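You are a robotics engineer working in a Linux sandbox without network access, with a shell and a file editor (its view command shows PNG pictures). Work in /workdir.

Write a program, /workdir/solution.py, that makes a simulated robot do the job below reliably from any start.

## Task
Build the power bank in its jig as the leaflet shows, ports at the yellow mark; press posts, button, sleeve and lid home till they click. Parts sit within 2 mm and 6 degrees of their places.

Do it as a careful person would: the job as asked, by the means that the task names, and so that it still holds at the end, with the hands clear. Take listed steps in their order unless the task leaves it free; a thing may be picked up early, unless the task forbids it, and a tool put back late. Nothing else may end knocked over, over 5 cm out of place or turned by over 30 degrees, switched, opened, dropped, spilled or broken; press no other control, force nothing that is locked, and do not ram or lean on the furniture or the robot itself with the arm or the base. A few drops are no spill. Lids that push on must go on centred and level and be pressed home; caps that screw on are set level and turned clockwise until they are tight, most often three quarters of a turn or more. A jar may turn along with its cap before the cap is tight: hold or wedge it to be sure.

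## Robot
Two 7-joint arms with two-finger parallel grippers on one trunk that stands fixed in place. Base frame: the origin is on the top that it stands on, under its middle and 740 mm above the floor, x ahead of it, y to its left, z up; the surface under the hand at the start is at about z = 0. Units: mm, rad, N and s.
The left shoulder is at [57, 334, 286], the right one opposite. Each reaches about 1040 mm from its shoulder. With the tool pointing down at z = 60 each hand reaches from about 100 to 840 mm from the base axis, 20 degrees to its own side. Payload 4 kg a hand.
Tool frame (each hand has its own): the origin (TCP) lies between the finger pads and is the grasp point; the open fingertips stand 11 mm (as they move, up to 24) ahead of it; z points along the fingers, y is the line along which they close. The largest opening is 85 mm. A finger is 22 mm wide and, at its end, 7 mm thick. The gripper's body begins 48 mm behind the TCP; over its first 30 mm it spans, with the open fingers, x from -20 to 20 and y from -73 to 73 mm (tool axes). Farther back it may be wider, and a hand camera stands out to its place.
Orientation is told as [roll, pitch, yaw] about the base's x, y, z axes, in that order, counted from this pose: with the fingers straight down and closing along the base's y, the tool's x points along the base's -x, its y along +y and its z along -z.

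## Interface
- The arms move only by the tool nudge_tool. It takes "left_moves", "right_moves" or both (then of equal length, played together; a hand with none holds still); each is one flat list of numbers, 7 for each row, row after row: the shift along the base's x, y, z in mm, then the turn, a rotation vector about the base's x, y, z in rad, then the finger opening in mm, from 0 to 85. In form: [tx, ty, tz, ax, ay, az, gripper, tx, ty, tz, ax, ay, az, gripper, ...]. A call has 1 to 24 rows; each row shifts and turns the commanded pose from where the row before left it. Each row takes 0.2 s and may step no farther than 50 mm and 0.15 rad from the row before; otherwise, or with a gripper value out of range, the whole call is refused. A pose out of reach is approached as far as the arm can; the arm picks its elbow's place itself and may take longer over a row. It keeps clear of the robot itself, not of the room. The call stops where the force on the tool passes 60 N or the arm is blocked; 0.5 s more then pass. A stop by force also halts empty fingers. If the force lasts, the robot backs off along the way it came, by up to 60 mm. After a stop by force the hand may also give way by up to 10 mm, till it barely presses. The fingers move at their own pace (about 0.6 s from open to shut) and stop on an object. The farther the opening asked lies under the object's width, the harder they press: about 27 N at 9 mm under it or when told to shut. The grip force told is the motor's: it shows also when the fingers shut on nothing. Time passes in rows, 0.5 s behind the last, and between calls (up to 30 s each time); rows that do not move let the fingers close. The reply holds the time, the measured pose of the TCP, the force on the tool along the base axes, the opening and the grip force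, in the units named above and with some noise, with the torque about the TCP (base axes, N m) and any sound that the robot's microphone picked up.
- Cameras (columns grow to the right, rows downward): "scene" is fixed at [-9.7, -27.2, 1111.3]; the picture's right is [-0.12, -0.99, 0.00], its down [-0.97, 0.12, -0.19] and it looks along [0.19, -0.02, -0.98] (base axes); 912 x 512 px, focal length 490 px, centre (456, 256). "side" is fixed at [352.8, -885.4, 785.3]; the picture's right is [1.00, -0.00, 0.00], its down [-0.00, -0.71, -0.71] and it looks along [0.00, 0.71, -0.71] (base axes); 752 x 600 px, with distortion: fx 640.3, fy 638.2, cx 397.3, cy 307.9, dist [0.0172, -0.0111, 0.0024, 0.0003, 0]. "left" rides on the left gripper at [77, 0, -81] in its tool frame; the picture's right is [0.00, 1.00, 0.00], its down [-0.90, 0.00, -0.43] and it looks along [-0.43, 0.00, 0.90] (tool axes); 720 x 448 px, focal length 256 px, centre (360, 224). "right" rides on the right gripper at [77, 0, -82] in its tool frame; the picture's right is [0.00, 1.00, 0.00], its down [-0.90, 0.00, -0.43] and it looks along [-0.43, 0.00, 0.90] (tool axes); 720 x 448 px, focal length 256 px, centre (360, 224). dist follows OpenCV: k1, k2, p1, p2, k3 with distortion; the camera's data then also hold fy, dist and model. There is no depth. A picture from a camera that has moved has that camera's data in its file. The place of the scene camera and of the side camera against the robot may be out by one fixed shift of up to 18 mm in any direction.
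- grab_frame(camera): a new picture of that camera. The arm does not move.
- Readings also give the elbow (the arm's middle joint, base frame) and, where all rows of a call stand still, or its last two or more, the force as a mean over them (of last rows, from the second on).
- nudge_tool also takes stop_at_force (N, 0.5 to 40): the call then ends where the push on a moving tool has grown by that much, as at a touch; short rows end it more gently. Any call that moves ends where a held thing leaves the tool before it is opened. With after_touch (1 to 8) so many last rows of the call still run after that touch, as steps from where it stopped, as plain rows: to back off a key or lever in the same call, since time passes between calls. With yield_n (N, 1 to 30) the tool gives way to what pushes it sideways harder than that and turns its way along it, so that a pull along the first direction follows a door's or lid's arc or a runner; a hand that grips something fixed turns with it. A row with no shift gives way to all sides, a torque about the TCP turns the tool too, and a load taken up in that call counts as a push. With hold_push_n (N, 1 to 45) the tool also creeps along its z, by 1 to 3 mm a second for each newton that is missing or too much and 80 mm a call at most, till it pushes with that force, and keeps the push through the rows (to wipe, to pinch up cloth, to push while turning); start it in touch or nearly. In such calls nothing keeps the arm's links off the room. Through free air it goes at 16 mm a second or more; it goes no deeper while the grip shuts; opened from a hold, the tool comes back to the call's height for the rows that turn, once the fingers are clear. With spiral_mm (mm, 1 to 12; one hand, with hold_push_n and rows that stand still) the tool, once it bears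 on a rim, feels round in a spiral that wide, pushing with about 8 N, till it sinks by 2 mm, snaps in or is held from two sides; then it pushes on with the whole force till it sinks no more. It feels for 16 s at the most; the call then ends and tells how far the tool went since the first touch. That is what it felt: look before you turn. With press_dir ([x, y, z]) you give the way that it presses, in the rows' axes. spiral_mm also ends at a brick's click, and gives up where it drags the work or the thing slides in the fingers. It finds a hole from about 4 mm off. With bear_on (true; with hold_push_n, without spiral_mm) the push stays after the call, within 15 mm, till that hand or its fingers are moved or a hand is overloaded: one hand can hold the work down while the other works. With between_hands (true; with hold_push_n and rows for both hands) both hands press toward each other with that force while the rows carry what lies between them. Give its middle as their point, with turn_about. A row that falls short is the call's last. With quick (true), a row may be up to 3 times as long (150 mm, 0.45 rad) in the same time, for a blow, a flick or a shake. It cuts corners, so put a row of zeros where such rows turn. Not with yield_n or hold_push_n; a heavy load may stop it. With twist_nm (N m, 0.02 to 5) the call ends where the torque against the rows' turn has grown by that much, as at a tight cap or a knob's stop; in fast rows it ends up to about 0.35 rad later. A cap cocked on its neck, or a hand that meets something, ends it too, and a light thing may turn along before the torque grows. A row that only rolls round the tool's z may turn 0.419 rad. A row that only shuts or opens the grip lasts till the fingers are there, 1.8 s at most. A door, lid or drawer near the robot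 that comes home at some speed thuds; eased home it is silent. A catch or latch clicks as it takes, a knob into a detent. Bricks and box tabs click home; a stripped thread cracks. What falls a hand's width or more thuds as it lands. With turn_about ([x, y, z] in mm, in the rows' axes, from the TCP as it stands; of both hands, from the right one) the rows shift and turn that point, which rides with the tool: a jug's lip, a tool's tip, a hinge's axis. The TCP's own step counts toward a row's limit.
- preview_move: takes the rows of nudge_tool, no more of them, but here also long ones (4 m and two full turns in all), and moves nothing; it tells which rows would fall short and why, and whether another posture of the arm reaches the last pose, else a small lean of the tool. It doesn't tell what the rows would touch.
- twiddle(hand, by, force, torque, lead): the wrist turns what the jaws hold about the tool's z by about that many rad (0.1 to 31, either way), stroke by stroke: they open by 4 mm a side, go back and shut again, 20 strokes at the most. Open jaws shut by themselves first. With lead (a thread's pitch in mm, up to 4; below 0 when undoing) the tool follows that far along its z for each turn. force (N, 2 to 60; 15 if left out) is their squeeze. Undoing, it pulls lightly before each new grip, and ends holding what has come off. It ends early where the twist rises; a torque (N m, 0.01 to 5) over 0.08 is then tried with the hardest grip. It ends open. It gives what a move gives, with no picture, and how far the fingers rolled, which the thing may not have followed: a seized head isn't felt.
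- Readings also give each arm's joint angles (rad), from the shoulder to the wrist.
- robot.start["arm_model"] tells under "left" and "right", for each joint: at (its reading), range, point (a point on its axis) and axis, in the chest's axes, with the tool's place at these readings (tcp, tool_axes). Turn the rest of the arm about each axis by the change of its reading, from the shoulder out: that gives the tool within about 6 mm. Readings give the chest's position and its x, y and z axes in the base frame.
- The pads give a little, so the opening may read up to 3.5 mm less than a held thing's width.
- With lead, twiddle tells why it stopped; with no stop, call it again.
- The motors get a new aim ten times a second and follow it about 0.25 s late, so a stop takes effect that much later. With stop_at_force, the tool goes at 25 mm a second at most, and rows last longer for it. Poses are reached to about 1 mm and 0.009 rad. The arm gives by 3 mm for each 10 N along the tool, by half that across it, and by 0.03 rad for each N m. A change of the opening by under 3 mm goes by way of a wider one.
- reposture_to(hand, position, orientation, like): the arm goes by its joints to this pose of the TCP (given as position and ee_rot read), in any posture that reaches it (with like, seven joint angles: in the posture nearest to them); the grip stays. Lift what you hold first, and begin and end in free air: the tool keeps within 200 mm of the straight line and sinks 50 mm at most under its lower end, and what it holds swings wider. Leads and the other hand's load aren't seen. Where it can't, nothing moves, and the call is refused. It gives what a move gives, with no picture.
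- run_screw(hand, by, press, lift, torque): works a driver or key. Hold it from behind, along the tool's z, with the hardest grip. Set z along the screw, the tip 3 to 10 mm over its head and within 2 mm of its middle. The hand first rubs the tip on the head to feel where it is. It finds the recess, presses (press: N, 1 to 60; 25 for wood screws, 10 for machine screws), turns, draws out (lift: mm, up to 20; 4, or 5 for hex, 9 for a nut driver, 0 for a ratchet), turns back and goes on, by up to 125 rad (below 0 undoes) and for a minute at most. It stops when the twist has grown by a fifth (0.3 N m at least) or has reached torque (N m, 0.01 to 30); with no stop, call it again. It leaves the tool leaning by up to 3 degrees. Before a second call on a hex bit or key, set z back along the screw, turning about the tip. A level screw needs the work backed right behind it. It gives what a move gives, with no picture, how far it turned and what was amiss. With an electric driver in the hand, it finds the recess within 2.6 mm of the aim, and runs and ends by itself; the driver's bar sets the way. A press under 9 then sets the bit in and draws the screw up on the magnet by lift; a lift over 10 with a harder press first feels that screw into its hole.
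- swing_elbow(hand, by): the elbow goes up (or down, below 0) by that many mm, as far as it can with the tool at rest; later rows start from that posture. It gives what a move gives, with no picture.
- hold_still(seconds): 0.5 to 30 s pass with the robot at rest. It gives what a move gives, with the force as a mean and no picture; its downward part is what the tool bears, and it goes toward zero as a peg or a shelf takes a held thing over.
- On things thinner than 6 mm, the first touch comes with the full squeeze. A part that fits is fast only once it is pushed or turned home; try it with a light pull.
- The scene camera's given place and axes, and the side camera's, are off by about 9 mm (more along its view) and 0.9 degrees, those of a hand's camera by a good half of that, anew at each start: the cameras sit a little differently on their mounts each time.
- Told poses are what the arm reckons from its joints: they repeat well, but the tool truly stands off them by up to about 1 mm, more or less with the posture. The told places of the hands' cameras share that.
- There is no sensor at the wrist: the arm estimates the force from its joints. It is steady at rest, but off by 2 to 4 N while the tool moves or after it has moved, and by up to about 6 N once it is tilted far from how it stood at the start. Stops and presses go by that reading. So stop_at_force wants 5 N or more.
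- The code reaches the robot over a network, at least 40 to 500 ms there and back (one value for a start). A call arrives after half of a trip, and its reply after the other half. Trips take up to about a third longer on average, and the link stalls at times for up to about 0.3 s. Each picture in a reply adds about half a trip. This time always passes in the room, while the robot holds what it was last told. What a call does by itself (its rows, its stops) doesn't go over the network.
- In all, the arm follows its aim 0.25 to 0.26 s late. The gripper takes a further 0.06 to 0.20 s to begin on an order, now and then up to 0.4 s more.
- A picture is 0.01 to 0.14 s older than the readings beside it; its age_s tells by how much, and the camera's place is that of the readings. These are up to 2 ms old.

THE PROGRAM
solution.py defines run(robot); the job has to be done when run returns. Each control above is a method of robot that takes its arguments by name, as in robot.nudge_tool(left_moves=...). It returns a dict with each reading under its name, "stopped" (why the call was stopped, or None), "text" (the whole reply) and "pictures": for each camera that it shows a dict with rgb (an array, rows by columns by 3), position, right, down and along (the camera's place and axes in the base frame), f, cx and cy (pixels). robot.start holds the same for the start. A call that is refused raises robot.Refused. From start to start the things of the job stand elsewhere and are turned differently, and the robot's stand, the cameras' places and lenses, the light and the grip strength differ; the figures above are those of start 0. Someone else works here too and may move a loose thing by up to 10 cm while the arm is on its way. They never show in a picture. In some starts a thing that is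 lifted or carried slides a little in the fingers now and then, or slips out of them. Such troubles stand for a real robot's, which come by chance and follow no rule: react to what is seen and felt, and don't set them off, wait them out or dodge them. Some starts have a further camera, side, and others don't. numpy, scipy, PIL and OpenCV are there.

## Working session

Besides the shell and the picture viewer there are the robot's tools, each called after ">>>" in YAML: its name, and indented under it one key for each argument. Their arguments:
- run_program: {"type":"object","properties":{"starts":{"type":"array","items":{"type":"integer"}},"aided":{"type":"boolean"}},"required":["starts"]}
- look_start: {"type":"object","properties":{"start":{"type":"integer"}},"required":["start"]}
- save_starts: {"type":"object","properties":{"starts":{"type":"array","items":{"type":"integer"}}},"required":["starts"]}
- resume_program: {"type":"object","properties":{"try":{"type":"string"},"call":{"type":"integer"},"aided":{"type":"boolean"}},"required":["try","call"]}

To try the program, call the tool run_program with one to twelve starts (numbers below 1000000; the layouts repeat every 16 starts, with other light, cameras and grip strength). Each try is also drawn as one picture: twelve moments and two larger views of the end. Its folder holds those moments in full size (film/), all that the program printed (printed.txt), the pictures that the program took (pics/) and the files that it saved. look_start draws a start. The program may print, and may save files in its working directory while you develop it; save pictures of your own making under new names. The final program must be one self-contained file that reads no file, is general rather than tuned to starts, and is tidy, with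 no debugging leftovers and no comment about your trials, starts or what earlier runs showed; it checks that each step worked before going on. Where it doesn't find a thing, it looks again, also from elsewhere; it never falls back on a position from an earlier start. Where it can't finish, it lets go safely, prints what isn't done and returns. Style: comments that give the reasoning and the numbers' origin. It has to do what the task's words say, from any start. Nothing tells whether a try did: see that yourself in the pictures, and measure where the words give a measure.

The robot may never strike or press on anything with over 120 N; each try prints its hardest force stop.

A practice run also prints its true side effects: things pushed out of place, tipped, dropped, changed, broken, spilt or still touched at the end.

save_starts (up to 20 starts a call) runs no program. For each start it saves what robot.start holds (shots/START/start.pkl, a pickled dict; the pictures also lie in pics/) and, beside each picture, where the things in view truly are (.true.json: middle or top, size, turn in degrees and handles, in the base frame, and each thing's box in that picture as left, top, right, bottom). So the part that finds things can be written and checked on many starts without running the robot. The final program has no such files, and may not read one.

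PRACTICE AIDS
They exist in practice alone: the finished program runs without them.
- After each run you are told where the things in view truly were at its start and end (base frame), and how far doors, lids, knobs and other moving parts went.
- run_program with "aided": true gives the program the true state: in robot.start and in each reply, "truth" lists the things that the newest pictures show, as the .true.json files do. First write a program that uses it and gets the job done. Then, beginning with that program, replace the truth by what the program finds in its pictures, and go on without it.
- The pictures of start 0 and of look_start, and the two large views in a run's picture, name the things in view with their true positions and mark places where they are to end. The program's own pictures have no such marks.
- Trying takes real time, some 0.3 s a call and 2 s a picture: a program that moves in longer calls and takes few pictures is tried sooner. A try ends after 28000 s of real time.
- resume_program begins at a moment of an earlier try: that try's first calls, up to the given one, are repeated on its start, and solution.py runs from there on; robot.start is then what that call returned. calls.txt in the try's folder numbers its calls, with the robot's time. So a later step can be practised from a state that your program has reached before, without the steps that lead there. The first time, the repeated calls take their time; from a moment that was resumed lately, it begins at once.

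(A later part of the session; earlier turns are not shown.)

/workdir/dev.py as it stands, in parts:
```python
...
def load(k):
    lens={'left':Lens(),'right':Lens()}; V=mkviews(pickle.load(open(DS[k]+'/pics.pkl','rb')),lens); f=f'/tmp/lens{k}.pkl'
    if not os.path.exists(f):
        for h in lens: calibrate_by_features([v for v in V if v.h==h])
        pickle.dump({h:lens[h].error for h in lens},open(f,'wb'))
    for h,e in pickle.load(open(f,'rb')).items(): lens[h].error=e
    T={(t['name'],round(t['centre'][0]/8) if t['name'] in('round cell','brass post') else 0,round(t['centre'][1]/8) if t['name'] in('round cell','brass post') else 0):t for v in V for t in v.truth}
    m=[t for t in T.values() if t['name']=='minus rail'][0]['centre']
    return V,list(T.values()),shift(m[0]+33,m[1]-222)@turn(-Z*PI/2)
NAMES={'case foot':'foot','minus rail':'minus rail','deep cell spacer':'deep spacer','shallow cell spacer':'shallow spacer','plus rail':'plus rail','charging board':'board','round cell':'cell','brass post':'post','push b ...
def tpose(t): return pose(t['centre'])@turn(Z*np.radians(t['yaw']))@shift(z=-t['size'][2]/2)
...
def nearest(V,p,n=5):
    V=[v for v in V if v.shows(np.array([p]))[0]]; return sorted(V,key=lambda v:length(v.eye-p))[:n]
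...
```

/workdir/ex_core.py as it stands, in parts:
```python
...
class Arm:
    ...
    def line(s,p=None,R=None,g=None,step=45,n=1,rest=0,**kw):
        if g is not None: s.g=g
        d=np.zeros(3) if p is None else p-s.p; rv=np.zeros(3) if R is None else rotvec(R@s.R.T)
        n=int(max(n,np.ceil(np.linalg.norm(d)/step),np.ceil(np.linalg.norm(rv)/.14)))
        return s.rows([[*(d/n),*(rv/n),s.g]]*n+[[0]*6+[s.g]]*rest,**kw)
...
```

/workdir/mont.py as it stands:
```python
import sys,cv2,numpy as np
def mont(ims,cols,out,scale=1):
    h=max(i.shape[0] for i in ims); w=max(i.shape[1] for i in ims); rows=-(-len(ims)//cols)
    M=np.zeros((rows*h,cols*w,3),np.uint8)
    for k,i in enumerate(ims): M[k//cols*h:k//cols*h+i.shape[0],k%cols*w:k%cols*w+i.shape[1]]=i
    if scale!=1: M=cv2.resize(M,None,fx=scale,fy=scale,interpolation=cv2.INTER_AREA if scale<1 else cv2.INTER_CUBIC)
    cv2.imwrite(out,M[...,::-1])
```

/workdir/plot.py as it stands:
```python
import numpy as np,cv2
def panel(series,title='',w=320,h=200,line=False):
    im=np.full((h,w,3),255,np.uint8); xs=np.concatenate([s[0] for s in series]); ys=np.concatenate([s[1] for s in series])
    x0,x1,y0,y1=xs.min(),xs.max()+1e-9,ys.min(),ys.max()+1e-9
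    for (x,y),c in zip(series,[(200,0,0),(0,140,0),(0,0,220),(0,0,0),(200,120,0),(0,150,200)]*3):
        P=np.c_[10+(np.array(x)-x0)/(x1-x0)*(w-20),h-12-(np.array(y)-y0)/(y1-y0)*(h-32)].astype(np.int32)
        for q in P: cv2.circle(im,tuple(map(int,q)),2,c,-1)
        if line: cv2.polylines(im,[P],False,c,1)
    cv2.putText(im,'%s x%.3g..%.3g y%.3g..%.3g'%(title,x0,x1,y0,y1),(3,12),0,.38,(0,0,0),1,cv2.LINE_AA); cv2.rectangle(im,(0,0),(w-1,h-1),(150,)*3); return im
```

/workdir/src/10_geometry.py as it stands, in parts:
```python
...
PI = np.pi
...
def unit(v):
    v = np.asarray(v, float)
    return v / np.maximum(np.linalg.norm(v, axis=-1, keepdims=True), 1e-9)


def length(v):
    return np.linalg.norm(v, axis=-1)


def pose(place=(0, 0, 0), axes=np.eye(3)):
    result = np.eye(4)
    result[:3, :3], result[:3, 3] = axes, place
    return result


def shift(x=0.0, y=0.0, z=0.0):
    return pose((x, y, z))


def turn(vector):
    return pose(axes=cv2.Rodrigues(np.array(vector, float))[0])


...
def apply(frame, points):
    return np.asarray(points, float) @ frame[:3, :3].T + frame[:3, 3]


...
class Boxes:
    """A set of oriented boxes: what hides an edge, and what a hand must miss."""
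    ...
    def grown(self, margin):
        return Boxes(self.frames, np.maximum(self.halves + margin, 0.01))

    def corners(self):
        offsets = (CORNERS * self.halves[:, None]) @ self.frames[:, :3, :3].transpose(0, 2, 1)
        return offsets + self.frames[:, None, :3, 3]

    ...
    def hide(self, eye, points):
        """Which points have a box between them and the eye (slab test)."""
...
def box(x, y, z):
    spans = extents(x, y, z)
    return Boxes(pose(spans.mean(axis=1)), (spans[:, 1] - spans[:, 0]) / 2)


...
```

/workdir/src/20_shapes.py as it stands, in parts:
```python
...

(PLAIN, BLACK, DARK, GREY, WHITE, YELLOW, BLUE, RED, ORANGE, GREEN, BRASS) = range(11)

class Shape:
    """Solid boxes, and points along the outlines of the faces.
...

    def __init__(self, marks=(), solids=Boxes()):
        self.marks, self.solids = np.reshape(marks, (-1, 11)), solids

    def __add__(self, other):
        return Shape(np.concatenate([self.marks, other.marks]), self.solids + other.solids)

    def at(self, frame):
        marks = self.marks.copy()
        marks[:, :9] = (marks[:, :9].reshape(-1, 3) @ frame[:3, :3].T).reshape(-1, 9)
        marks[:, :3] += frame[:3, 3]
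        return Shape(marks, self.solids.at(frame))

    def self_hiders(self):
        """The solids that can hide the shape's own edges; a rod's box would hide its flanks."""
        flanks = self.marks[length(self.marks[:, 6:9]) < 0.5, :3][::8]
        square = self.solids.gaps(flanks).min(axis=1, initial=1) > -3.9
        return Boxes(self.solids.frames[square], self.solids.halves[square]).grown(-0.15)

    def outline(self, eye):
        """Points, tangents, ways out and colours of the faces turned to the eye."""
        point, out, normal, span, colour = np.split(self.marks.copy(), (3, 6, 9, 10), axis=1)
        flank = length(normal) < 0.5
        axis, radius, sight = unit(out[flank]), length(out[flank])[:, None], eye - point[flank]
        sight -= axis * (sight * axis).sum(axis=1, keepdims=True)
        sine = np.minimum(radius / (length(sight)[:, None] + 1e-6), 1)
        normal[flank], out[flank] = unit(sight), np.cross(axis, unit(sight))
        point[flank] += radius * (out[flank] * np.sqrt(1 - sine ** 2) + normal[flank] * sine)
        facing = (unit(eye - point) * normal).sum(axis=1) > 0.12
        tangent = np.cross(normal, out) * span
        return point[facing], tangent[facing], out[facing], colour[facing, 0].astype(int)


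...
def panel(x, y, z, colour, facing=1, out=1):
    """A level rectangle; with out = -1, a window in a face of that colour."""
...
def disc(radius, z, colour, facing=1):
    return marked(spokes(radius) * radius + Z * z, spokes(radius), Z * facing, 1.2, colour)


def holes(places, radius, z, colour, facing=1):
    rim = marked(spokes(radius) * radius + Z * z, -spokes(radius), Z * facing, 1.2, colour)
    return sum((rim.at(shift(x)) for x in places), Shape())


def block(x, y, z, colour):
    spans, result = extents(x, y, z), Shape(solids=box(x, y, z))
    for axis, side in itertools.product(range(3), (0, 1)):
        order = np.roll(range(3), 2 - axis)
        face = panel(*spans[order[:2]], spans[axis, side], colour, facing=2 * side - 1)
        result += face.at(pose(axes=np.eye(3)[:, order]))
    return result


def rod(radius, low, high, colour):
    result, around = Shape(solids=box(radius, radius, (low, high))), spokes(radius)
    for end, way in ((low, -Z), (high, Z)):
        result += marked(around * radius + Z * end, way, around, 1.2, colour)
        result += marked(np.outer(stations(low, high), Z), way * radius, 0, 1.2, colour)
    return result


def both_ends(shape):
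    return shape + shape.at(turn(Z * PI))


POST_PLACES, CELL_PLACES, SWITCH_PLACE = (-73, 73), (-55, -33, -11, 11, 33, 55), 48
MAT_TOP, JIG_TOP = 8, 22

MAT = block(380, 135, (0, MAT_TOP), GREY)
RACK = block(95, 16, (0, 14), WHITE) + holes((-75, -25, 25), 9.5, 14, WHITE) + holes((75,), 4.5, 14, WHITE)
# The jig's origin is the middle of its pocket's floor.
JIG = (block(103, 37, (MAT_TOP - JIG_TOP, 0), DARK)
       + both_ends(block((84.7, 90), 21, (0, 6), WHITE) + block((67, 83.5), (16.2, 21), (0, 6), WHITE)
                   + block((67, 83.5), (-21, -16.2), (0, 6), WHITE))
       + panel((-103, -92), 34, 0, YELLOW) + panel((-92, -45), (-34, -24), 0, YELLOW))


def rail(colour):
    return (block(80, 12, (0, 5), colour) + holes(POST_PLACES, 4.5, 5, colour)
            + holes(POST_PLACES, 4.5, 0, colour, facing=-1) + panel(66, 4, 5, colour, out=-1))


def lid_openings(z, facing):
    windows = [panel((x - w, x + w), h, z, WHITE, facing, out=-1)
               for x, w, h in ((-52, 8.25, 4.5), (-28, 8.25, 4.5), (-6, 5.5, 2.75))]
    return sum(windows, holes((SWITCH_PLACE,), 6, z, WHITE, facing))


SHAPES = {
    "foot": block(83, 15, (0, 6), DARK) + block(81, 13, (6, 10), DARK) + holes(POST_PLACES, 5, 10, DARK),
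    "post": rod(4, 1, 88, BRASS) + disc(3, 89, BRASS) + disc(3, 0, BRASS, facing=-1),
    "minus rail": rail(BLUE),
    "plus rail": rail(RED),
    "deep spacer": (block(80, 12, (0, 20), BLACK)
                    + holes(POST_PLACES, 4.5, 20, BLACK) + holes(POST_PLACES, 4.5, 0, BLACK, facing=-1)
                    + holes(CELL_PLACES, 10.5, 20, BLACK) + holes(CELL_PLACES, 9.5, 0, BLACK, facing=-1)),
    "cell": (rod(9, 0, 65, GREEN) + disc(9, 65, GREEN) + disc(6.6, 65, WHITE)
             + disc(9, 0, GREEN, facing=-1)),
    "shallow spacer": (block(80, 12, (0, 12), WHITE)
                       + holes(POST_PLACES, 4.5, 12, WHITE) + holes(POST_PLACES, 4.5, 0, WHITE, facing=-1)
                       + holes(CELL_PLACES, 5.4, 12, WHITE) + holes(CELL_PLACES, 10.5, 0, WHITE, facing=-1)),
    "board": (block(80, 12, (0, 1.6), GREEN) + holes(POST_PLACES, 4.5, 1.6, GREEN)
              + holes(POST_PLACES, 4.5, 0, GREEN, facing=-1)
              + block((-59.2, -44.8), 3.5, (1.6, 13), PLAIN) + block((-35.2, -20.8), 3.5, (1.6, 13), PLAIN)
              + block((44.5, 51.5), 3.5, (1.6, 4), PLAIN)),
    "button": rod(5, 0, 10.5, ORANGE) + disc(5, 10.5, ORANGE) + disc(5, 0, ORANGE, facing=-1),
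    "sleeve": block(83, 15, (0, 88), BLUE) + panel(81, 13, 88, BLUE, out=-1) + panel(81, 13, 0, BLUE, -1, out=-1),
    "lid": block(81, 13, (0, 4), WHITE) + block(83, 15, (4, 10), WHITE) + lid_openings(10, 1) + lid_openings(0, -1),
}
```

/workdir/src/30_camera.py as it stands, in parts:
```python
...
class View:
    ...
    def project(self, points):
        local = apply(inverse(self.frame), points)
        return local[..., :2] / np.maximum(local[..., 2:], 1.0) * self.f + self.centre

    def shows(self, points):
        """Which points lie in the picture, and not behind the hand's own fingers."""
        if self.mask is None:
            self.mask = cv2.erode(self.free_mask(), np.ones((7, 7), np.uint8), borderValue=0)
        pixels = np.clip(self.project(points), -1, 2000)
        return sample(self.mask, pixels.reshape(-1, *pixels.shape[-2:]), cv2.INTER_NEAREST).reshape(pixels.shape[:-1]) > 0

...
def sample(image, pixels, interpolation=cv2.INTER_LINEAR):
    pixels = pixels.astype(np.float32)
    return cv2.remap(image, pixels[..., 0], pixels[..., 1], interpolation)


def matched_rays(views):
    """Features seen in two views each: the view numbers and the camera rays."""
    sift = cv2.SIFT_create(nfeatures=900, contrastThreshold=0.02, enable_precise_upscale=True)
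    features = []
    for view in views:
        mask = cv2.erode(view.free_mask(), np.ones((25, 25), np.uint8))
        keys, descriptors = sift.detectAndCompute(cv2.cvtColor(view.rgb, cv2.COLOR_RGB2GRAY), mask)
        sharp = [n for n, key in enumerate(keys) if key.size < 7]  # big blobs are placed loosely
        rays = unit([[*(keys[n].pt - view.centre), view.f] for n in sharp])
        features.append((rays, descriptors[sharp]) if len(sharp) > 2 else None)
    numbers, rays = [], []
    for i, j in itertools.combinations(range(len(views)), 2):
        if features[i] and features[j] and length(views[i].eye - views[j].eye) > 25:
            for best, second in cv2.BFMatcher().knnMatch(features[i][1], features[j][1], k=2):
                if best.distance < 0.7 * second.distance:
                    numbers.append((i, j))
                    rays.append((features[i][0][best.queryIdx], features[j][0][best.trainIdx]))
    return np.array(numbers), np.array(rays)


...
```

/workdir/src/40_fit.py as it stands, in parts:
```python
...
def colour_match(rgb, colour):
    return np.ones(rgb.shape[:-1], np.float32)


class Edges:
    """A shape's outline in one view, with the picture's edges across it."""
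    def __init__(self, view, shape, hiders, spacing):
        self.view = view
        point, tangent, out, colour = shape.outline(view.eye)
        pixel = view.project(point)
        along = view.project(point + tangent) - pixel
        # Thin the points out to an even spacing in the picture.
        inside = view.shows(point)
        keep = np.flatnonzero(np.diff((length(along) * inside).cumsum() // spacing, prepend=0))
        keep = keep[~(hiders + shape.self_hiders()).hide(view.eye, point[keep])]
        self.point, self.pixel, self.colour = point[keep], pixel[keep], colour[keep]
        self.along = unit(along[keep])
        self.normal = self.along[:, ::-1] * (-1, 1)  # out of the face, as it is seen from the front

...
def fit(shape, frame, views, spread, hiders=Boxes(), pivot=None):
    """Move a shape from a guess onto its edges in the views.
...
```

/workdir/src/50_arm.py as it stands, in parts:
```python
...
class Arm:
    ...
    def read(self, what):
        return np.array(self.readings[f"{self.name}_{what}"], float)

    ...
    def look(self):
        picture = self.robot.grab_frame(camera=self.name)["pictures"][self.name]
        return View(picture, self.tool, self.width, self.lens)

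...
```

View /tmp/a.png

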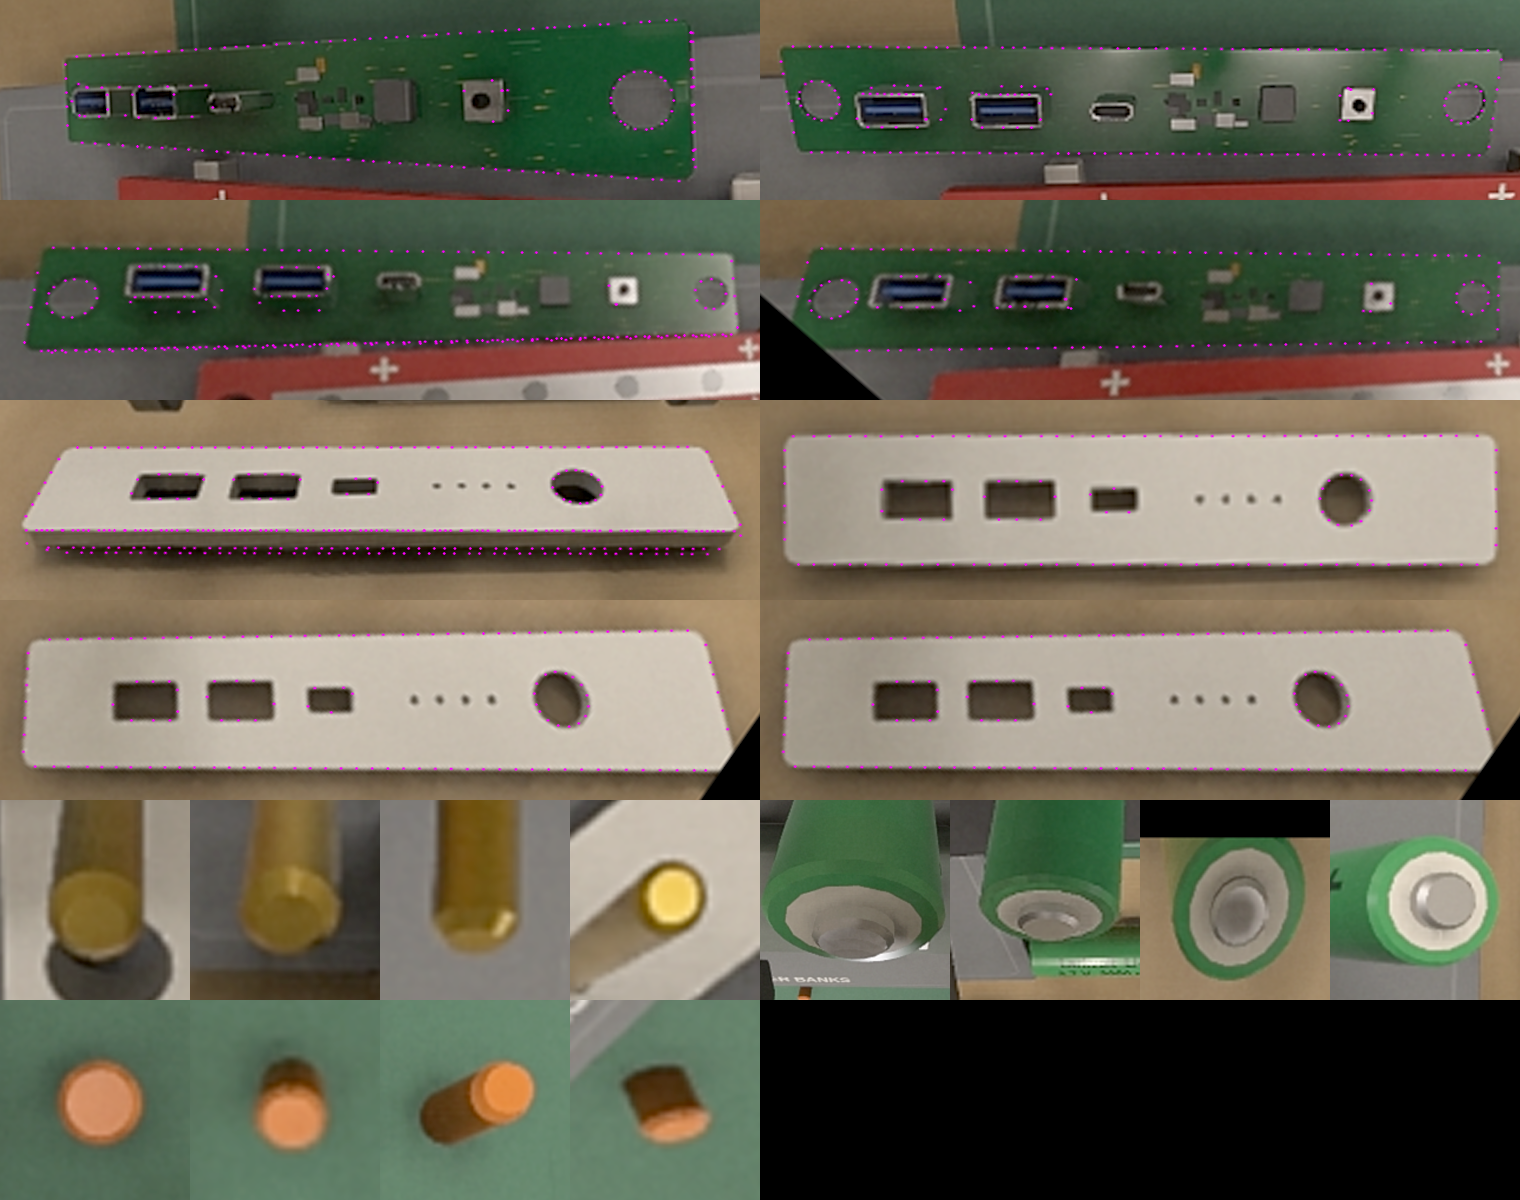

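```bash
cd /workdir && python - <<'E'
s=open('src/20_shapes.py').read()
a=s.index('MAT = block')
s=s[:a]+'''MAT = block(380, 135, (0, MAT_TOP), GREY)
RACK = block(95, 16, (0, 14), WHITE) + holes((-75, -25, 25), 9.5, 14, WHITE) + holes((75,), 4.5, 14, WHITE)
# The jig's origin is the middle of its pocket's floor. The sides of its steel
# stops mirror the room, so only their tops count.
JIG = (panel(103.3, 37.1, -0.6, DARK) + Shape(solids=box(103, 37, (MAT_TOP - JIG_TOP, -0.6)))
       + both_ends(topped((84.2, 89.5), 20.5, (0, 4.3)) + topped((66.5, 83), (16, 20.5), (0, 4.3))
                   + topped((66.5, 83), (-20.5, -16), (0, 4.3)))
       + panel((-103, -92), 34.2, 0, YELLOW) + panel((-92, -45), (-34.2, -24), 0, YELLOW))


def bar(height, colour):
    """A part that is threaded on the two posts."""
    return (block(79.9, 11.95, (0, height), colour) + holes(POST_PLACES, 4.4, height, colour)
            + holes(POST_PLACES, 4.4, 0, colour, facing=-1))


def rail(colour):
    return bar(4.2, colour) + panel(66.2, 4.1, 4.2, colour, out=-1) + panel(66.2, 4.1, 0, colour, -1, out=-1)


def lid_openings(z, facing):
    windows = [panel((x - w, x + w), h, z, WHITE, facing, out=-1)
               for x, w, h in ((-52, 8.3, 4.5), (-28, 8.3, 4.5), (-6, 5.5, 2.8))]
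    return sum(windows, holes((SWITCH_PLACE,), 6.2, z, WHITE, facing))


SHAPES = {
    "foot": block(82.9, 14.85, (0, 6), DARK) + block(80.1, 12.05, (6, 10), DARK) + holes(POST_PLACES, 4.8, 10, DARK),
    "post": rod(4, 1.3, 87.7, BRASS) + disc(2.7, 89, BRASS) + disc(2.7, 0, BRASS, facing=-1),
    "minus rail": rail(BLUE),
    "plus rail": rail(RED),
    "deep spacer": bar(20, BLACK) + holes(CELL_PLACES, 10.4, 20, BLACK) + holes(CELL_PLACES, 9.55, 0, BLACK, -1),
    "cell": (rod(9, 0.6, 64.4, GREEN) + disc(8.8, 64.7, GREEN) + disc(8.8, 0.3, GREEN, facing=-1)
             + holes((0,), 6.75, 65, GREEN) + holes((0,), 6.45, 0, GREEN, facing=-1)
             + rod(3.4, 65, 66.8, WHITE) + disc(3.4, 66.8, WHITE)),
    "shallow spacer": bar(12, WHITE) + holes(CELL_PLACES, 5.3, 12, WHITE) + holes(CELL_PLACES, 10.45, 0, WHITE, -1),
    "board": (bar(1.4, GREEN) + topped((-59.3, -44.7), 3.4, (1, 12.8)) + topped((-35.3, -20.7), 3.4, (1, 12.8))
              + topped((-10.5, -1.5), 1.7, (1, 12.8)) + topped((44.6, 51.4), 3.4, (1, 4.5))),
    "button": rod(5, 0, 9.7, ORANGE) + disc(5, 9.8, ORANGE) + disc(5, 0, ORANGE, facing=-1),
    "sleeve": (block(83, 14.9, (0, 88), BLUE) + panel(80.9, 12.8, 88, BLUE, out=-1)
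               + panel(80.9, 12.8, 0, BLUE, -1, out=-1)),
    "lid": block(80.1, 12, (0, 4.5), WHITE) + block(83, 15, (4.5, 10), WHITE) + lid_openings(10, 1) + lid_openings(0, -1),
}


'''
s=s.replace('''def rod(radius''','''def topped(x, y, z):
    """A metal box of which only the top has a steady look."""
    return Shape(solids=box(x, y, z)) + panel(x, y, z[1], WHITE)


def rod(radius''')
a=s.index('    def self_hiders'); b=s.index('    def outline')
s=s[:a]+s[b:]
s=s.replace('''    def __init__(self, marks=(), solids=Boxes()):
        self.marks, self.solids = np.reshape(marks, (-1, 11)), solids
''','''    def __init__(self, marks=(), blocks=Boxes(), rods=Boxes()):
        self.marks, self.blocks, self.rods = np.reshape(marks, (-1, 11)), blocks, rods
        self.solids = blocks + rods
        # Only what surely lies inside the shape is taken to hide an edge.
        self.hiders = (blocks + Boxes(rods.frames, rods.halves * (0.7, 0.7, 1))).grown(-0.15)
''').replace("self.solids + other.solids)","self.blocks + other.blocks, self.rods + other.rods)").replace("Shape(marks, self.solids.at(frame))","Shape(marks, self.blocks.at(frame), self.rods.at(frame))").replace("Shape(solids=box(radius","Shape(rods=box(radius").replace("Shape(solids=","Shape(blocks=")
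open('src/20_shapes.py','w').write(s)
s=open('src/40_fit.py').read().replace("shape.self_hiders()","shape.hiders"); open('src/40_fit.py','w').write(s)
E
cat > t6.py <<'E'
from dev import *
from plot import *
D={}
for k in range(16):
    V,T,J=load(k); gs=[]
    g=np.stack(np.meshgrid(np.arange(-360,360,10.),np.arange(-125,125,10.),[8.]),-1).reshape(-1,3); g=apply(J,g)
    for v in V:
        m=v.shows(g); v.grey=np.median(sample(v.rgb,v.project(g[m])[None])[0],axis=0) if m.sum()>200 else None
    for h in('left','right'):
        G=np.array([v.grey for v in V if v.h==h and v.grey is not None]); gs.append('%s rg %.2f+-%.2f bg %.2f+-%.2f lum %d..%d'%(h[0],np.median(G[:,0]/G[:,1]),np.std(G[:,0]/G[:,1]),np.median(G[:,2]/G[:,1]),np.std(G[:,2]/G[:,1]),G[:,1].min(),G[:,1].max()))
        [v for v in V if v.h==h][0].lens.gain=100/np.median(G,axis=0)
    print(k,*gs)
    for t in T+[dict(name='jig')]:
        if t['name']=='jig': S=JIG; f=shift(-10,0,22)@J; n='jig'
        elif t['tilt']>0: continue
        else: n=NAMES[t['name']]; S=SHAPES[n]; f=tpose(t)
        vs=nearest(V,f[:3,3],6)
        for v in vs:
            f1,q=fit(S,f,[v],(1,1,.3,.001,.001,.01)); e=Edges(v,S.at(f1),Boxes(),3)
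            if q<.5: continue
            c=sample(v.rgb,(e.pixel-1.5*e.normal)[None])[0]*v.lens.gain
            for col in set(e.colour): 
                cc=c[e.colour==col]; D.setdefault((n,col),[]).append(cc[np.random.randint(len(cc),size=8)])
    for n,pts in(('gmat',[(200,y,0) for y in range(-200,200,20)]),('wood',[(x,s*470,0) for x in range(500,700,20) for s in(1,-1)])):
        for v in V:
            m=v.shows(np.array(pts,float))
            if m.sum(): D.setdefault((n,0),[]).append(sample(v.rgb,v.project(np.array(pts,float)[m])[None])[0][::4]*v.lens.gain)
pickle.dump(D,open('/tmp/col.pkl','wb'))
ims=[]
for k,c in D.items():
    c=np.concatenate(c); L=np.log(c+12); a=L[:,0]-L[:,1]; b=L[:,2]-L[:,1]; im=np.full((240,380,3),200,np.uint8)
    for t in np.arange(-1.5,1.6,.5): cv2.line(im,(int(120+80*t),0),(int(120+80*t),240),(170,)*3); cv2.line(im,(0,int(120-80*t)),(240,int(120-80*t)),(170,)*3)
    for t in range(0,300,50): cv2.line(im,(250,240-int(t*.8)),(380,240-int(t*.8)),(170,)*3)
    for x,y,cc in zip(a,b,c): cv2.circle(im,(int(120+80*x),int(120-80*y)),1,tuple(map(int,cc.clip(0,255)*.8)),-1); cv2.circle(im,(np.random.randint(260,370),int(240-.8*cc.max())),1,tuple(map(int,cc.clip(0,255)*.8)),-1)
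    cv2.putText(im,'%s %d'%k,(2,12),0,.45,(0,0,0)); ims.append(im)
mont(ims,4,'/tmp/a.png')
E
python t6.py
```

```text
0 l rg 0.99+-0.01 bg 1.03+-0.01 lum 82..108 r rg 0.97+-0.01 bg 1.00+-0.01 lum 84..103
1 l rg 1.03+-0.02 bg 0.93+-0.01 lum 89..124 r rg 1.05+-0.05 bg 0.92+-0.03 lum 46..81
2 l rg 1.04+-0.01 bg 1.00+-0.02 lum 45..59 r rg 1.00+-0.01 bg 1.02+-0.01 lum 82..100
3 l rg 0.99+-0.01 bg 1.00+-0.01 lum 83..105 r rg 1.01+-0.01 bg 0.97+-0.01 lum 126..150
4 l rg 1.04+-0.01 bg 0.96+-0.01 lum 96..123 r rg 0.98+-0.01 bg 1.01+-0.01 lum 108..128
5 l rg 0.95+-0.01 bg 1.02+-0.01 lum 82..104 r rg 0.95+-0.01 bg 1.02+-0.01 lum 81..105
6 l rg 0.98+-0.01 bg 0.99+-0.01 lum 96..118 r rg 1.01+-0.01 bg 0.96+-0.01 lum 93..116
7 l rg 1.05+-0.02 bg 0.95+-0.02 lum 89..116 r rg 1.03+-0.02 bg 1.01+-0.01 lum 87..118
8 l rg 1.05+-0.01 bg 0.97+-0.01 lum 107..145 r rg 1.01+-0.01 bg 0.97+-0.01 lum 107..132
9 l rg 1.01+-0.01 bg 0.93+-0.01 lum 90..109 r rg 1.02+-0.02 bg 0.91+-0.01 lum 88..109
10 l rg 0.97+-0.01 bg 0.99+-0.02 lum 76..96 r rg 0.96+-0.01 bg 0.98+-0.01 lum 88..108
11 l rg 0.99+-0.01 bg 0.97+-0.02 lum 83..112 r rg 1.00+-0.04 bg 0.97+-0.02 lum 96..119
12 l rg 1.03+-0.01 bg 0.99+-0.01 lum 108..126 r rg 0.99+-0.01 bg 1.03+-0.01 lum 95..135
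13 l rg 1.05+-0.01 bg 0.93+-0.01 lum 92..118 r rg 1.05+-0.01 bg 0.95+-0.00 lum 104..125
14 l rg 0.95+-0.01 bg 0.98+-0.01 lum 83..101 r rg 0.95+-0.01 bg 1.03+-0.01 lum 98..122
15 l rg 0.94+-0.01 bg 1.03+-0.01 lum 94..117 r rg 0.98+-0.01 bg 0.99+-0.01 lum 111..137
```

View /tmp/a.png

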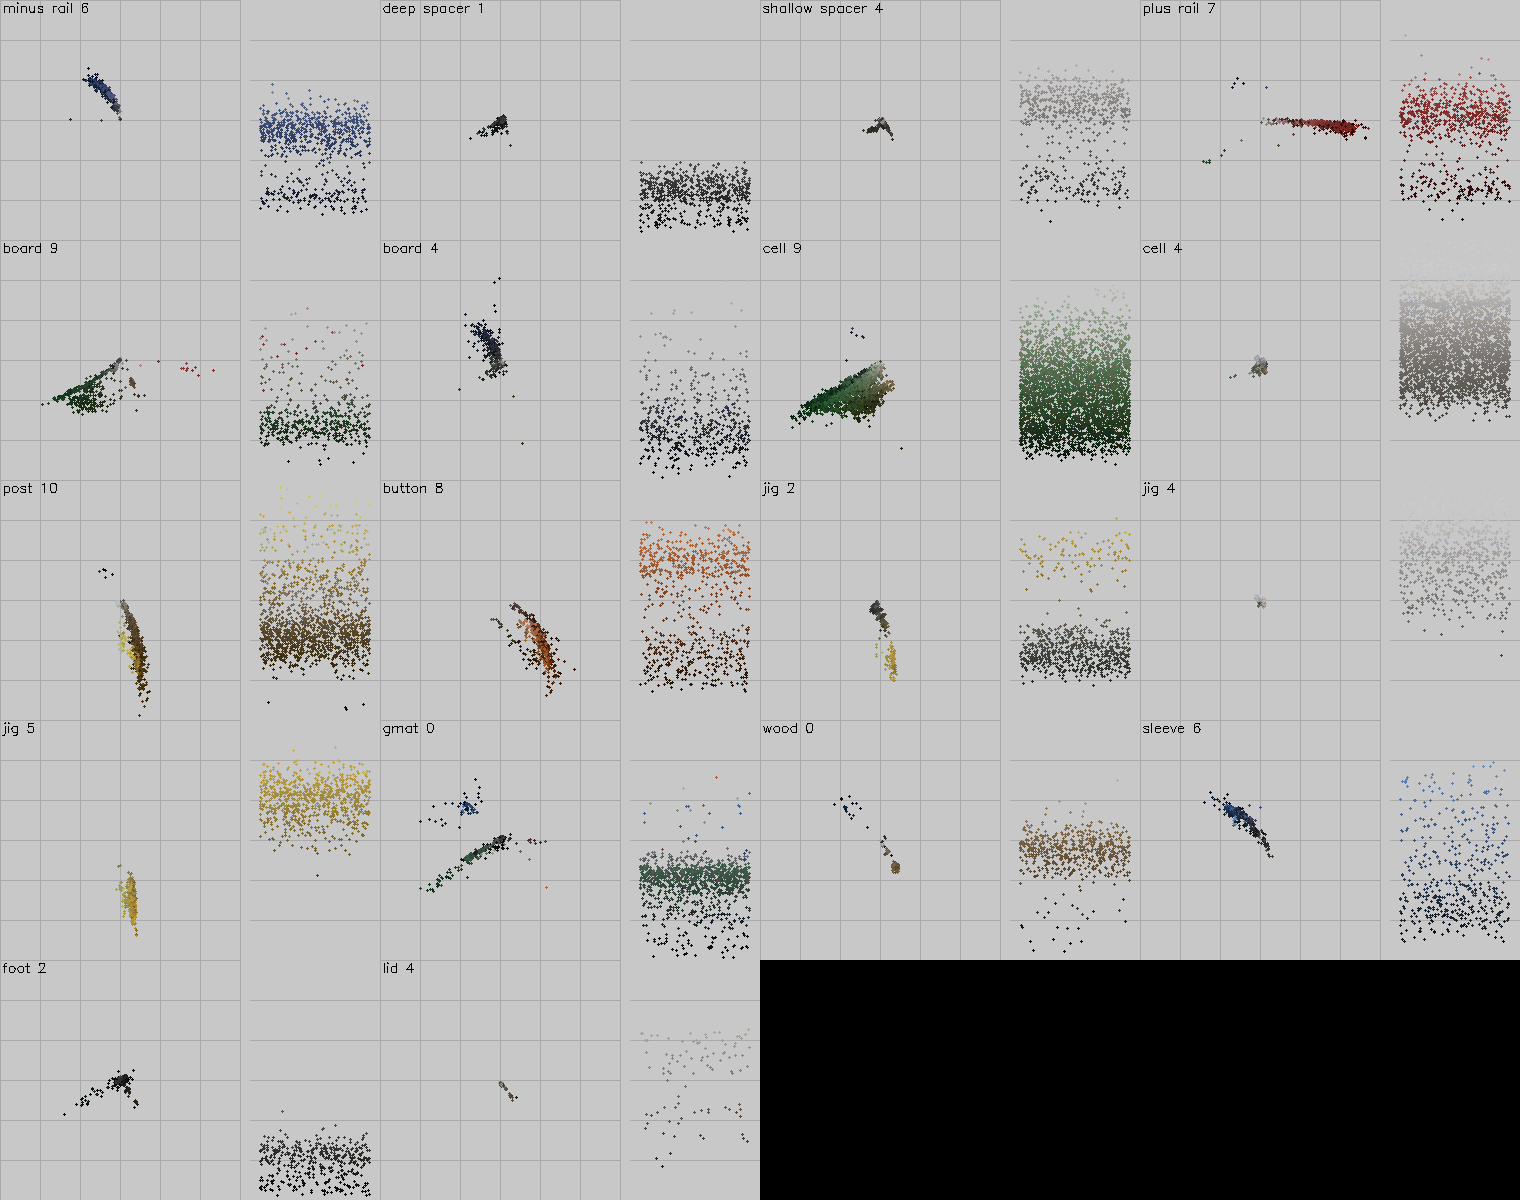

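```bash
cd /workdir && python - <<'E'
s=open('src/20_shapes.py').read()
s=s.replace("(PLAIN, BLACK, DARK, GREY, WHITE, YELLOW, BLUE, RED, ORANGE, GREEN, BRASS) = range(11)",'''ANY, DARK, WHITE, YELLOW, BLUE, RED, ORANGE, GREEN, BRASS = range(9)
# A colour is a stretch from pale to full in the plane of log(red / green) and
# log(blue / green), with a tolerance, and a range of brightness (table = 105).
COLOURS = np.array([
    (0, 0, 0, 0.01, 9, -99, 999),
    (0, 0, -0.05, -0.05, 0.17, -99, 105),
    (0, 0, 0.03, -0.06, 0.15, 105, 999),
    (0.1, -0.5, 0.17, -1.1, 0.15, 110, 999),
    (-0.1, 0.28, -0.4, 0.55, 0.15, -99, 999),
    (0.45, -0.04, 1.25, -0.12, 0.17, -99, 999),
    (0.42, -0.38, 0.7, -0.9, 0.15, -99, 999),
    (-0.2, -0.32, -0.7, -0.6, 0.15, -99, 999),
    (0.15, -0.52, 0.28, -1.2, 0.15, -99, 999)], np.float32)''').replace("BLACK","DARK").replace("MAT = block(380, 135, (0, MAT_TOP), GREY)\n","")
s=s.replace('''def topped(x, y, z):''','''def topped(x, y, z, colour=WHITE):''').replace("panel(x, y, z[1], WHITE)","panel(x, y, z[1], colour)")
s=s.replace('''(bar(1.4, GREEN) + topped((-59.3, -44.7), 3.4, (1, 12.8)) + topped((-35.3, -20.7), 3.4, (1, 12.8))
              + topped((-10.5, -1.5), 1.7, (1, 12.8)) + topped((44.6, 51.4), 3.4, (1, 4.5))),''','''(bar(1.4, GREEN) + topped((-59.3, -44.7), 3.4, (1, 12.8), ANY) + topped((-35.3, -20.7), 3.4, (1, 12.8), ANY)
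              + topped((-10.5, -1.5), 1.7, (1, 12.8), ANY) + topped((44.6, 51.4), 3.4, (1, 4.5), ANY)),''')
s=s.replace("rod(3.4, 65, 66.8, WHITE) + disc(3.4, 66.8, WHITE)","rod(3.4, 65, 66.8, ANY) + disc(3.4, 66.8, ANY)")
s=s.replace('''    return bar(4.2, colour) + panel(66.2, 4.1, 4.2, colour, out=-1) + panel(66.2, 4.1, 0, colour, -1, out=-1)''','''    """The metal strip shows on both faces, its contact spots only on top."""
    return (bar(4.2, colour) + panel(66.2, 4.1, 4.2, colour, out=-1) + panel(66.2, 4.1, 0, colour, -1, out=-1)
            + holes(CELL_PLACES, 2.5, 4.2, ANY))''')
open('src/20_shapes.py','w').write(s)
s=open('src/40_fit.py').read()
s=s.replace('''    return np.ones(rgb.shape[:-1], np.float32)
''','''    """How well each pixel fits a colour, from 0 to 1."""
    pale_x, pale_y, full_x, full_y, tolerance, darkest, brightest = np.moveaxis(COLOURS[colour], -1, 0)
    red, green, blue = np.moveaxis(rgb, -1, 0)
    x, y = np.log((red + 12) / (green + 12)) - pale_x, np.log((blue + 12) / (green + 12)) - pale_y
    run_x, run_y = full_x - pale_x, full_y - pale_y
    along = np.clip((x * run_x + y * run_y) / (run_x ** 2 + run_y ** 2), 0, 1)
    hue = np.exp(-0.5 * ((x - along * run_x) ** 2 + (y - along * run_y) ** 2) / tolerance ** 2)
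    bright = np.maximum(np.maximum(red, green), blue)
    return hue * np.clip(np.minimum(bright - darkest, brightest - bright) / 60 + 0.5, 0, 1)
''')
open('src/40_fit.py','w').write(s)
s=open('src/30_camera.py').read()
s=s.replace('''def matched_rays(views):''','''def balance_colours(views):
    """Make the greys grey, and give the table a set brightness."""
    pixels = np.concatenate([view.rgb[:250:8, ::8].reshape(-1, 3) for view in views]) + 1.0
    ratios = pixels / pixels[:, 1:2]
    cast = np.median(ratios[np.abs(np.log(ratios)).max(axis=1) < 0.15], axis=0)
    views[0].lens.gain = (105 / np.median(pixels[:, 1]) / cast).astype(np.float32)


def matched_rays(views):''')
open('src/30_camera.py','w').write(s)
s=open('dev.py').read()
s=s.replace("    T={(t['name']","    for h in lens: balance_colours([v for v in V if v.h==h])\n    T={(t['name']")
open('dev.py','w').write(s)
E
cat > src/45_search.py <<'E'
# ---------------------------------------------------------------------------
# Searching the table for a shape
# ---------------------------------------------------------------------------

GRID = 2.0  # mm for each pixel of a map


class TableMap:
    """Edges and colours on level planes, blended from the views that look most steeply down."""

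    def __init__(self, views, low, high):
        self.low = np.array(low, float)
        self.size = tuple(int(n) for n in (high - self.low) / GRID)
        self.layers, self.planes = [self.flatten(view) for view in views], {}

    @staticmethod
    def flatten(view):
        """The view as a camera that looks straight down would have it."""
        slopes = np.arange(-200, 201) / 200
        rays = np.dstack([*np.meshgrid(slopes, slopes), -np.ones((401, 401))])
        points = view.eye + rays * view.eye[2]
        rgb = cv2.GaussianBlur(sample(view.rgb, view.project(points)) * view.lens.gain, (0, 0), 0.7)
        dx, dy = (cv2.Sobel(rgb, -1, *order, scale=1 / 8) for order in ((1, 0), (0, 1)))
        # An edge's direction is doubled, so that it is the same from either side.
        edges = np.dstack([(dx * dx - dy * dy).sum(axis=2), 2 * (dx * dy).sum(axis=2)])
        edges /= ((dx * dx + dy * dy).sum(axis=2) + (3 + rgb.mean(axis=2) / 20) ** 2)[..., None]
        weight = view.shows(points) * length(rays) ** -16 * (300 / view.eye[2]) ** 2
        return view.eye, np.clip(rgb, 0, 255).astype(np.uint8), np.dstack([edges, weight]).astype(np.float32)

    def plane(self, height, colour):
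        if (height, colour) not in self.planes:
            total = np.zeros((*self.size[::-1], 4), np.float32)
            for eye, rgb, rest in self.layers:
                weight = rest[..., 2:]
                layer = np.dstack([rest[..., :2], colour_match(rgb.astype(np.float32), colour), weight ** 0]) * weight
                scale = (eye[2] - height) / 200 / GRID
                to_map = np.column_stack([np.eye(2) * scale, (eye[:2] - self.low) / GRID - 200 * scale])
                total += cv2.warpAffine(layer, to_map, self.size)
            self.planes[height, colour] = cv2.GaussianBlur(total[..., :3] / (total[..., 3:] + 1e-4), (0, 0), 0.8)
        return self.planes[height, colour]

    @staticmethod
    def template(shape):
        """A shape seen from above: edges along its outline, its colour inside and not outside."""
        eye = Z * 1e5
        point, tangent, _, colour = shape.outline(eye)
        seen = ~shape.hiders.hide(eye, point)
        point, tangent, colour = point[seen], tangent[seen, :2], colour[seen]
        main, out, weight = np.bincount(colour).argmax(), unit(tangent)[:, ::-1] * (1, -1), length(tangent)
        reach = int(np.abs(point[:, :2]).max() / GRID) + 3
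        kernel = np.zeros((2 * reach + 1, 2 * reach + 1, 3), np.float32)
        for channel, offset, value in ((0, 0, out[:, 0] ** 2 - out[:, 1] ** 2), (1, 0, 2 * out[:, 0] * out[:, 1]),
                                       (2, -1.5, 0.6 * (colour == main)), (2, 3, -0.3 * (colour == main))):
            column, row = np.round((point[:, :2] + out * offset) / GRID + reach).astype(int).T
            np.add.at(kernel[..., channel], (row, column), value * weight / weight.sum())
        return kernel, np.median(point[:, 2]), main

    def guesses(self, shape, rest, yaws, count):
        """The likeliest poses of a shape that rests in this way on the table or the mat."""
        best, poses = np.full(self.size[::-1], -1, np.float32), []
        which = np.zeros(best.shape, int)
        for yaw in yaws:
            kernel, height, colour = self.template(shape.at(turn(Z * yaw) @ rest))
            for support in (0, MAT_TOP):
                plane = self.plane(8 * ((height + support) // 8) + 4, colour)
                plane = cv2.copyMakeBorder(plane, *[len(kernel) // 2] * 4, cv2.BORDER_CONSTANT)
                score = cv2.matchTemplate(plane, kernel, cv2.TM_CCORR)
                which[score > best] = len(poses)
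                best = np.maximum(best, score)
                poses.append(shift(z=support) @ turn(Z * yaw) @ rest)
        peaks = np.argwhere(best == ndimage.maximum_filter(best, 11))
        peaks = peaks[np.argsort(-best[tuple(peaks.T)])[:count]]
        return [(best[row, column], shift(*(self.low + GRID * np.array([column, row]))) @ poses[which[row, column]])
                for row, column in peaks]


E
cat > t7.py <<'E'
from dev import *
def rest(S,r):
    f=turn(X*r); c=S.solids.at(f).corners().reshape(-1,3); return pose(-np.r_[(c.min(0)+c.max(0))[:2]/2,c[:,2].min()])@f
for k in map(int,sys.argv[1:]):
    V,T,J=load(k); t0=time.time(); M=TableMap(V,(20,-640),(730,560)); out=[]
    for kind,S in SHAPES.items():
      for r in(0,PI/2):
        tr=[t for t in T if NAMES[t['name']]==kind and (t['tilt']>45)==(r>0)]
        if not tr and not(kind=='lid' and r==0): continue
        yaws=[0] if len(S.rods.halves) and r==0 else np.radians(np.arange(0,360 if kind in('board','lid') else 180,4))
        G=M.guesses(S,rest(S,r),yaws,len(tr)+3); s=''
        for sc,f in G:
            c=S.solids.at(f).corners().reshape(-1,3); c=(c.min(0)+c.max(0))/2
            ok=any(length(c[:2]-t['centre'][:2])<9 for t in tr); near=any(length(c[:2]-t['centre'][:2])<50 for t in tr); s+=' %d%s'%(sc*100,'*' if ok else '~' if near else '')
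        out.append(kind[:5]+('L' if r else '')+s)
    print(k,'%.0fs'%(time.time()-t0),' | '.join(out),flush=True)
E
export OMP_NUM_THREADS=1 OPENBLAS_NUM_THREADS=1; (python t7.py 0 1 2 3 4 5 6 7 >/tmp/o1 2>&1 & python t7.py 8 9 10 11 12 13 14 15 > /tmp/o2 2>&1; wait); cat /tmp/o1 /tmp/o2
```

```text
0 29s foot 80* 78 63 59 | post 59* 50* 42 41 40 | minus 78* 48 44 44 | plus  78* 47 42 39 | deep  73* 65~ 63~ 56~ | cell 85* 81* 77* 73* 67* 46 44 42 | cellL 89* 56 54 52 | shall 103* 83~ 83~ 70~ | board 73* 56~ 56 52~ | butto 93* 64 61 60 | sleev 105* 54~ 54~ 48 | lid 112 94 92
1 29s foot 77* 72 72 69 | post 54* 51* 48 46 43 | minus 76* 47 44 44 | plus  76* 46 39 38 | deep  72* 65~ 63~ 56~ | cell 85* 79* 77* 71* 71* 44 39 39 | cellL 76* 67 63 59 | shall 110* 86~ 84~ 74~ | board 84* 66~ 56~ 56 | butto 97* 60 58 58 | sleev 106* 60~ 55~ 52 | lid 126 96 94
2 25s foot 79 75* 71 63 | post 63* 58* 47 46 43 | minus 75* 48 42 41 | plus  81* 45 39 39 | deep L 103* 92 74 74 | cell 87* 83* 81* 81* 77* 74* 45 37 35 | shall 103* 82~ 81~ 70~ | board 64* 53 52 51~ | butto 97* 59 59 59 | sleev 97* 57~ 56~ 51~ | lid 95 94 93
3 33s foot 72* 64 60 59 | post 59* 53* 49 44 43 | minus 76* 48 45 41 | plus  79* 47 36 35 | deep  72* 65~ 63~ 56~ | cell 82* 81* 79* 76* 74* 73* 40 39 38 | shall 102* 83~ 83~ 73~ | board 83* 53~ 53 52 | butto 75* 58 57 57 | sleevL 100* 53 51 47 | lid 116 95 94
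4 28s foot 81 74* 66 61 | post 54* 53* 50 44 44 | minus 77* 50 49 43 | plus  82* 46 39 34 | deep  84* 69~ 68~ 57~ | cell 83* 82* 79* 77* 76* 74* 39 38 37 | shall 100* 81~ 79~ 70~ | board 56 53* 53 47 | butto 89* 61 58 58 | sleev 96* 53 47~ 47~ | lid 106 96 93
5 27s foot 87* 75 59 58 | post 55* 54* 51 44 43 | minus 76* 50 44 42 | plus  82* 46 35 33 | deep  81* 68~ 67~ 56~ | cell 81* 80* 75* 75* 75* 46 40 39 | cellL 94* 67 49 48 | shall 103* 86~ 83~ 75~ | board 72* 58~ 55~ 54 | butto 92* 62 61 61 | sleev 100* 63~ 57~ 45 | lid 118 95 95
6 25s foot 82* 68 61 61 | post 56* 51* 50 43 42 | minus 78* 49 44 43 | plus  80* 47 41 37 | deep  72* 64~ 64~ 56~ | cell 88* 85* 76* 47 46 38 | cellL 93* 76* 75 71 67 66 | shall 97* 79~ 78~ 70~ | board 95* 73~ 61~ 53 | butto 85* 61 60 60 | sleev 107* 57~ 51~ 48 | lid 105 95 92
7 25s foot 75* 73 64 63 | post 45 45 44 43 42 | minus 78* 53 50 48 | plus  79* 48 36 36 | deep  74* 68~ 65~ 58~ | cell 80* 76* 75* 72* 50 48 41~ | cellL 92* 90* 55 51 51 | shall 100* 81~ 81~ 72~ | board 57* 53 50 48 | butto 84* 64 57 56 | sleev 108* 64~ 60~ 50 | lid 116* 93 93 93
8 27s foot 83 82* 60 59 | post 54* 49* 46 43 43 | minus 79* 49 49 47 | plus  81* 48 35 35 | deep  71* 60~ 59~ 53~ | cell 84* 82* 77* 76* 73* 71* 39~ 37 37 | shall 95* 81~ 81~ 69~ | board 65* 53 51 49 | butto 73* 68 62 61 | sleev 100* 52~ 49~ 45 | lid 115* 95 93 91
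9 29s foot 91* 76 72 69 | post 57* 49* 48 47 46 | minus 76* 48 47 45 | plus  81* 46 40 33 | deep  77* 67~ 67~ 59~ | cell 82* 81* 77* 76* 74* 36 36 35 | cellL 75* 54 49 47 | shall 102* 84~ 82~ 71~ | board 58* 53 52 47 | butto 80* 63 62 61 | sleev 101* 53~ 52~ 46 | lid 106 96 94
10 26s foot 86* 74 63 62 | post 59* 52* 43 40 39 | minus 77* 48 45 44 | plus  81* 47 39 38 | deep  75* 67~ 65~ 59~ | cell 85* 81* 79* 79* 77* 76* 43 42 42 | shall 102* 86~ 84~ 72~ | board 79* 59~ 57~ 55 | butto 90* 59 59 58 | sleev 102* 65~ 57~ 49 | lid 106 93 92
11 33s foot 78 76* 75 62 | post 52 47* 45* 44 40 | minus 76* 50 49 47 | plus  83* 48 46 35 | deep  73* 66~ 65~ 58~ | cell 84* 82* 80* 77* 76* 74* 50 41 41~ | shall 114* 90~ 89~ 76~ | board 60 59* 55 52 | butto 89* 64 63 63 | sleev 97* 52~ 50~ 50~ | lid 107 93 93
12 29s foot 80 79* 74 69 | post 48 48* 45* 40 40 | minus 78* 49 49 47 | plus  81* 47 44 37 | deep  77* 71~ 63~ 62~ | cell 77* 77* 75* 75* 74* 69* 45 42 41 | shall 111* 88~ 87~ 74~ | board 63 54* 53 48 | butto 82* 64 63 62 | sleev 105* 59~ 48~ 47 | lid 105* 94 93 93
13 25s foot 85 80* 62 59 | post 55* 52* 47 46 42 | minus 75* 49 38 37 | plus  81* 44 36 34 | deep  87* 72~ 72~ 61~ | cell 86* 83* 82* 79* 71* 70* 45 42 40 | shall 100* 82~ 79~ 71~ | board 79* 63~ 60~ 55~ | butto 89* 57 57 56 | sleev 96* 58~ 53~ 43 | lid 104 95 94
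14 24s foot 81* 70 65 59 | post 53* 51* 46 42 41 | minus 78* 48 39 35 | plus  81* 47 37 37 | deep  70* 62~ 62~ 55~ | cell 78* 77* 76* 75* 73* 65* 47 43 41 | shall 103* 82~ 82~ 70~ | board 76* 58~ 53 52 | butto 86* 62 58 58 | sleev 94* 50 49 49~ | lid 123 96 93
15 26s foot 75* 63 59 59 | post 52* 52* 45 45 44 | minus 80* 47 37 33 | plus  80* 49 36 33 | deep  70* 63~ 60~ 54~ | cell 81* 80* 78* 76* 66* 39 38 36 | cellL 85* 49 46 45 | shall 103* 83~ 82~ 72~ | board 64* 52 51 50 | butto 69* 60 59 59 | sleev 93* 50~ 48 48 | lid 115 93 93
```

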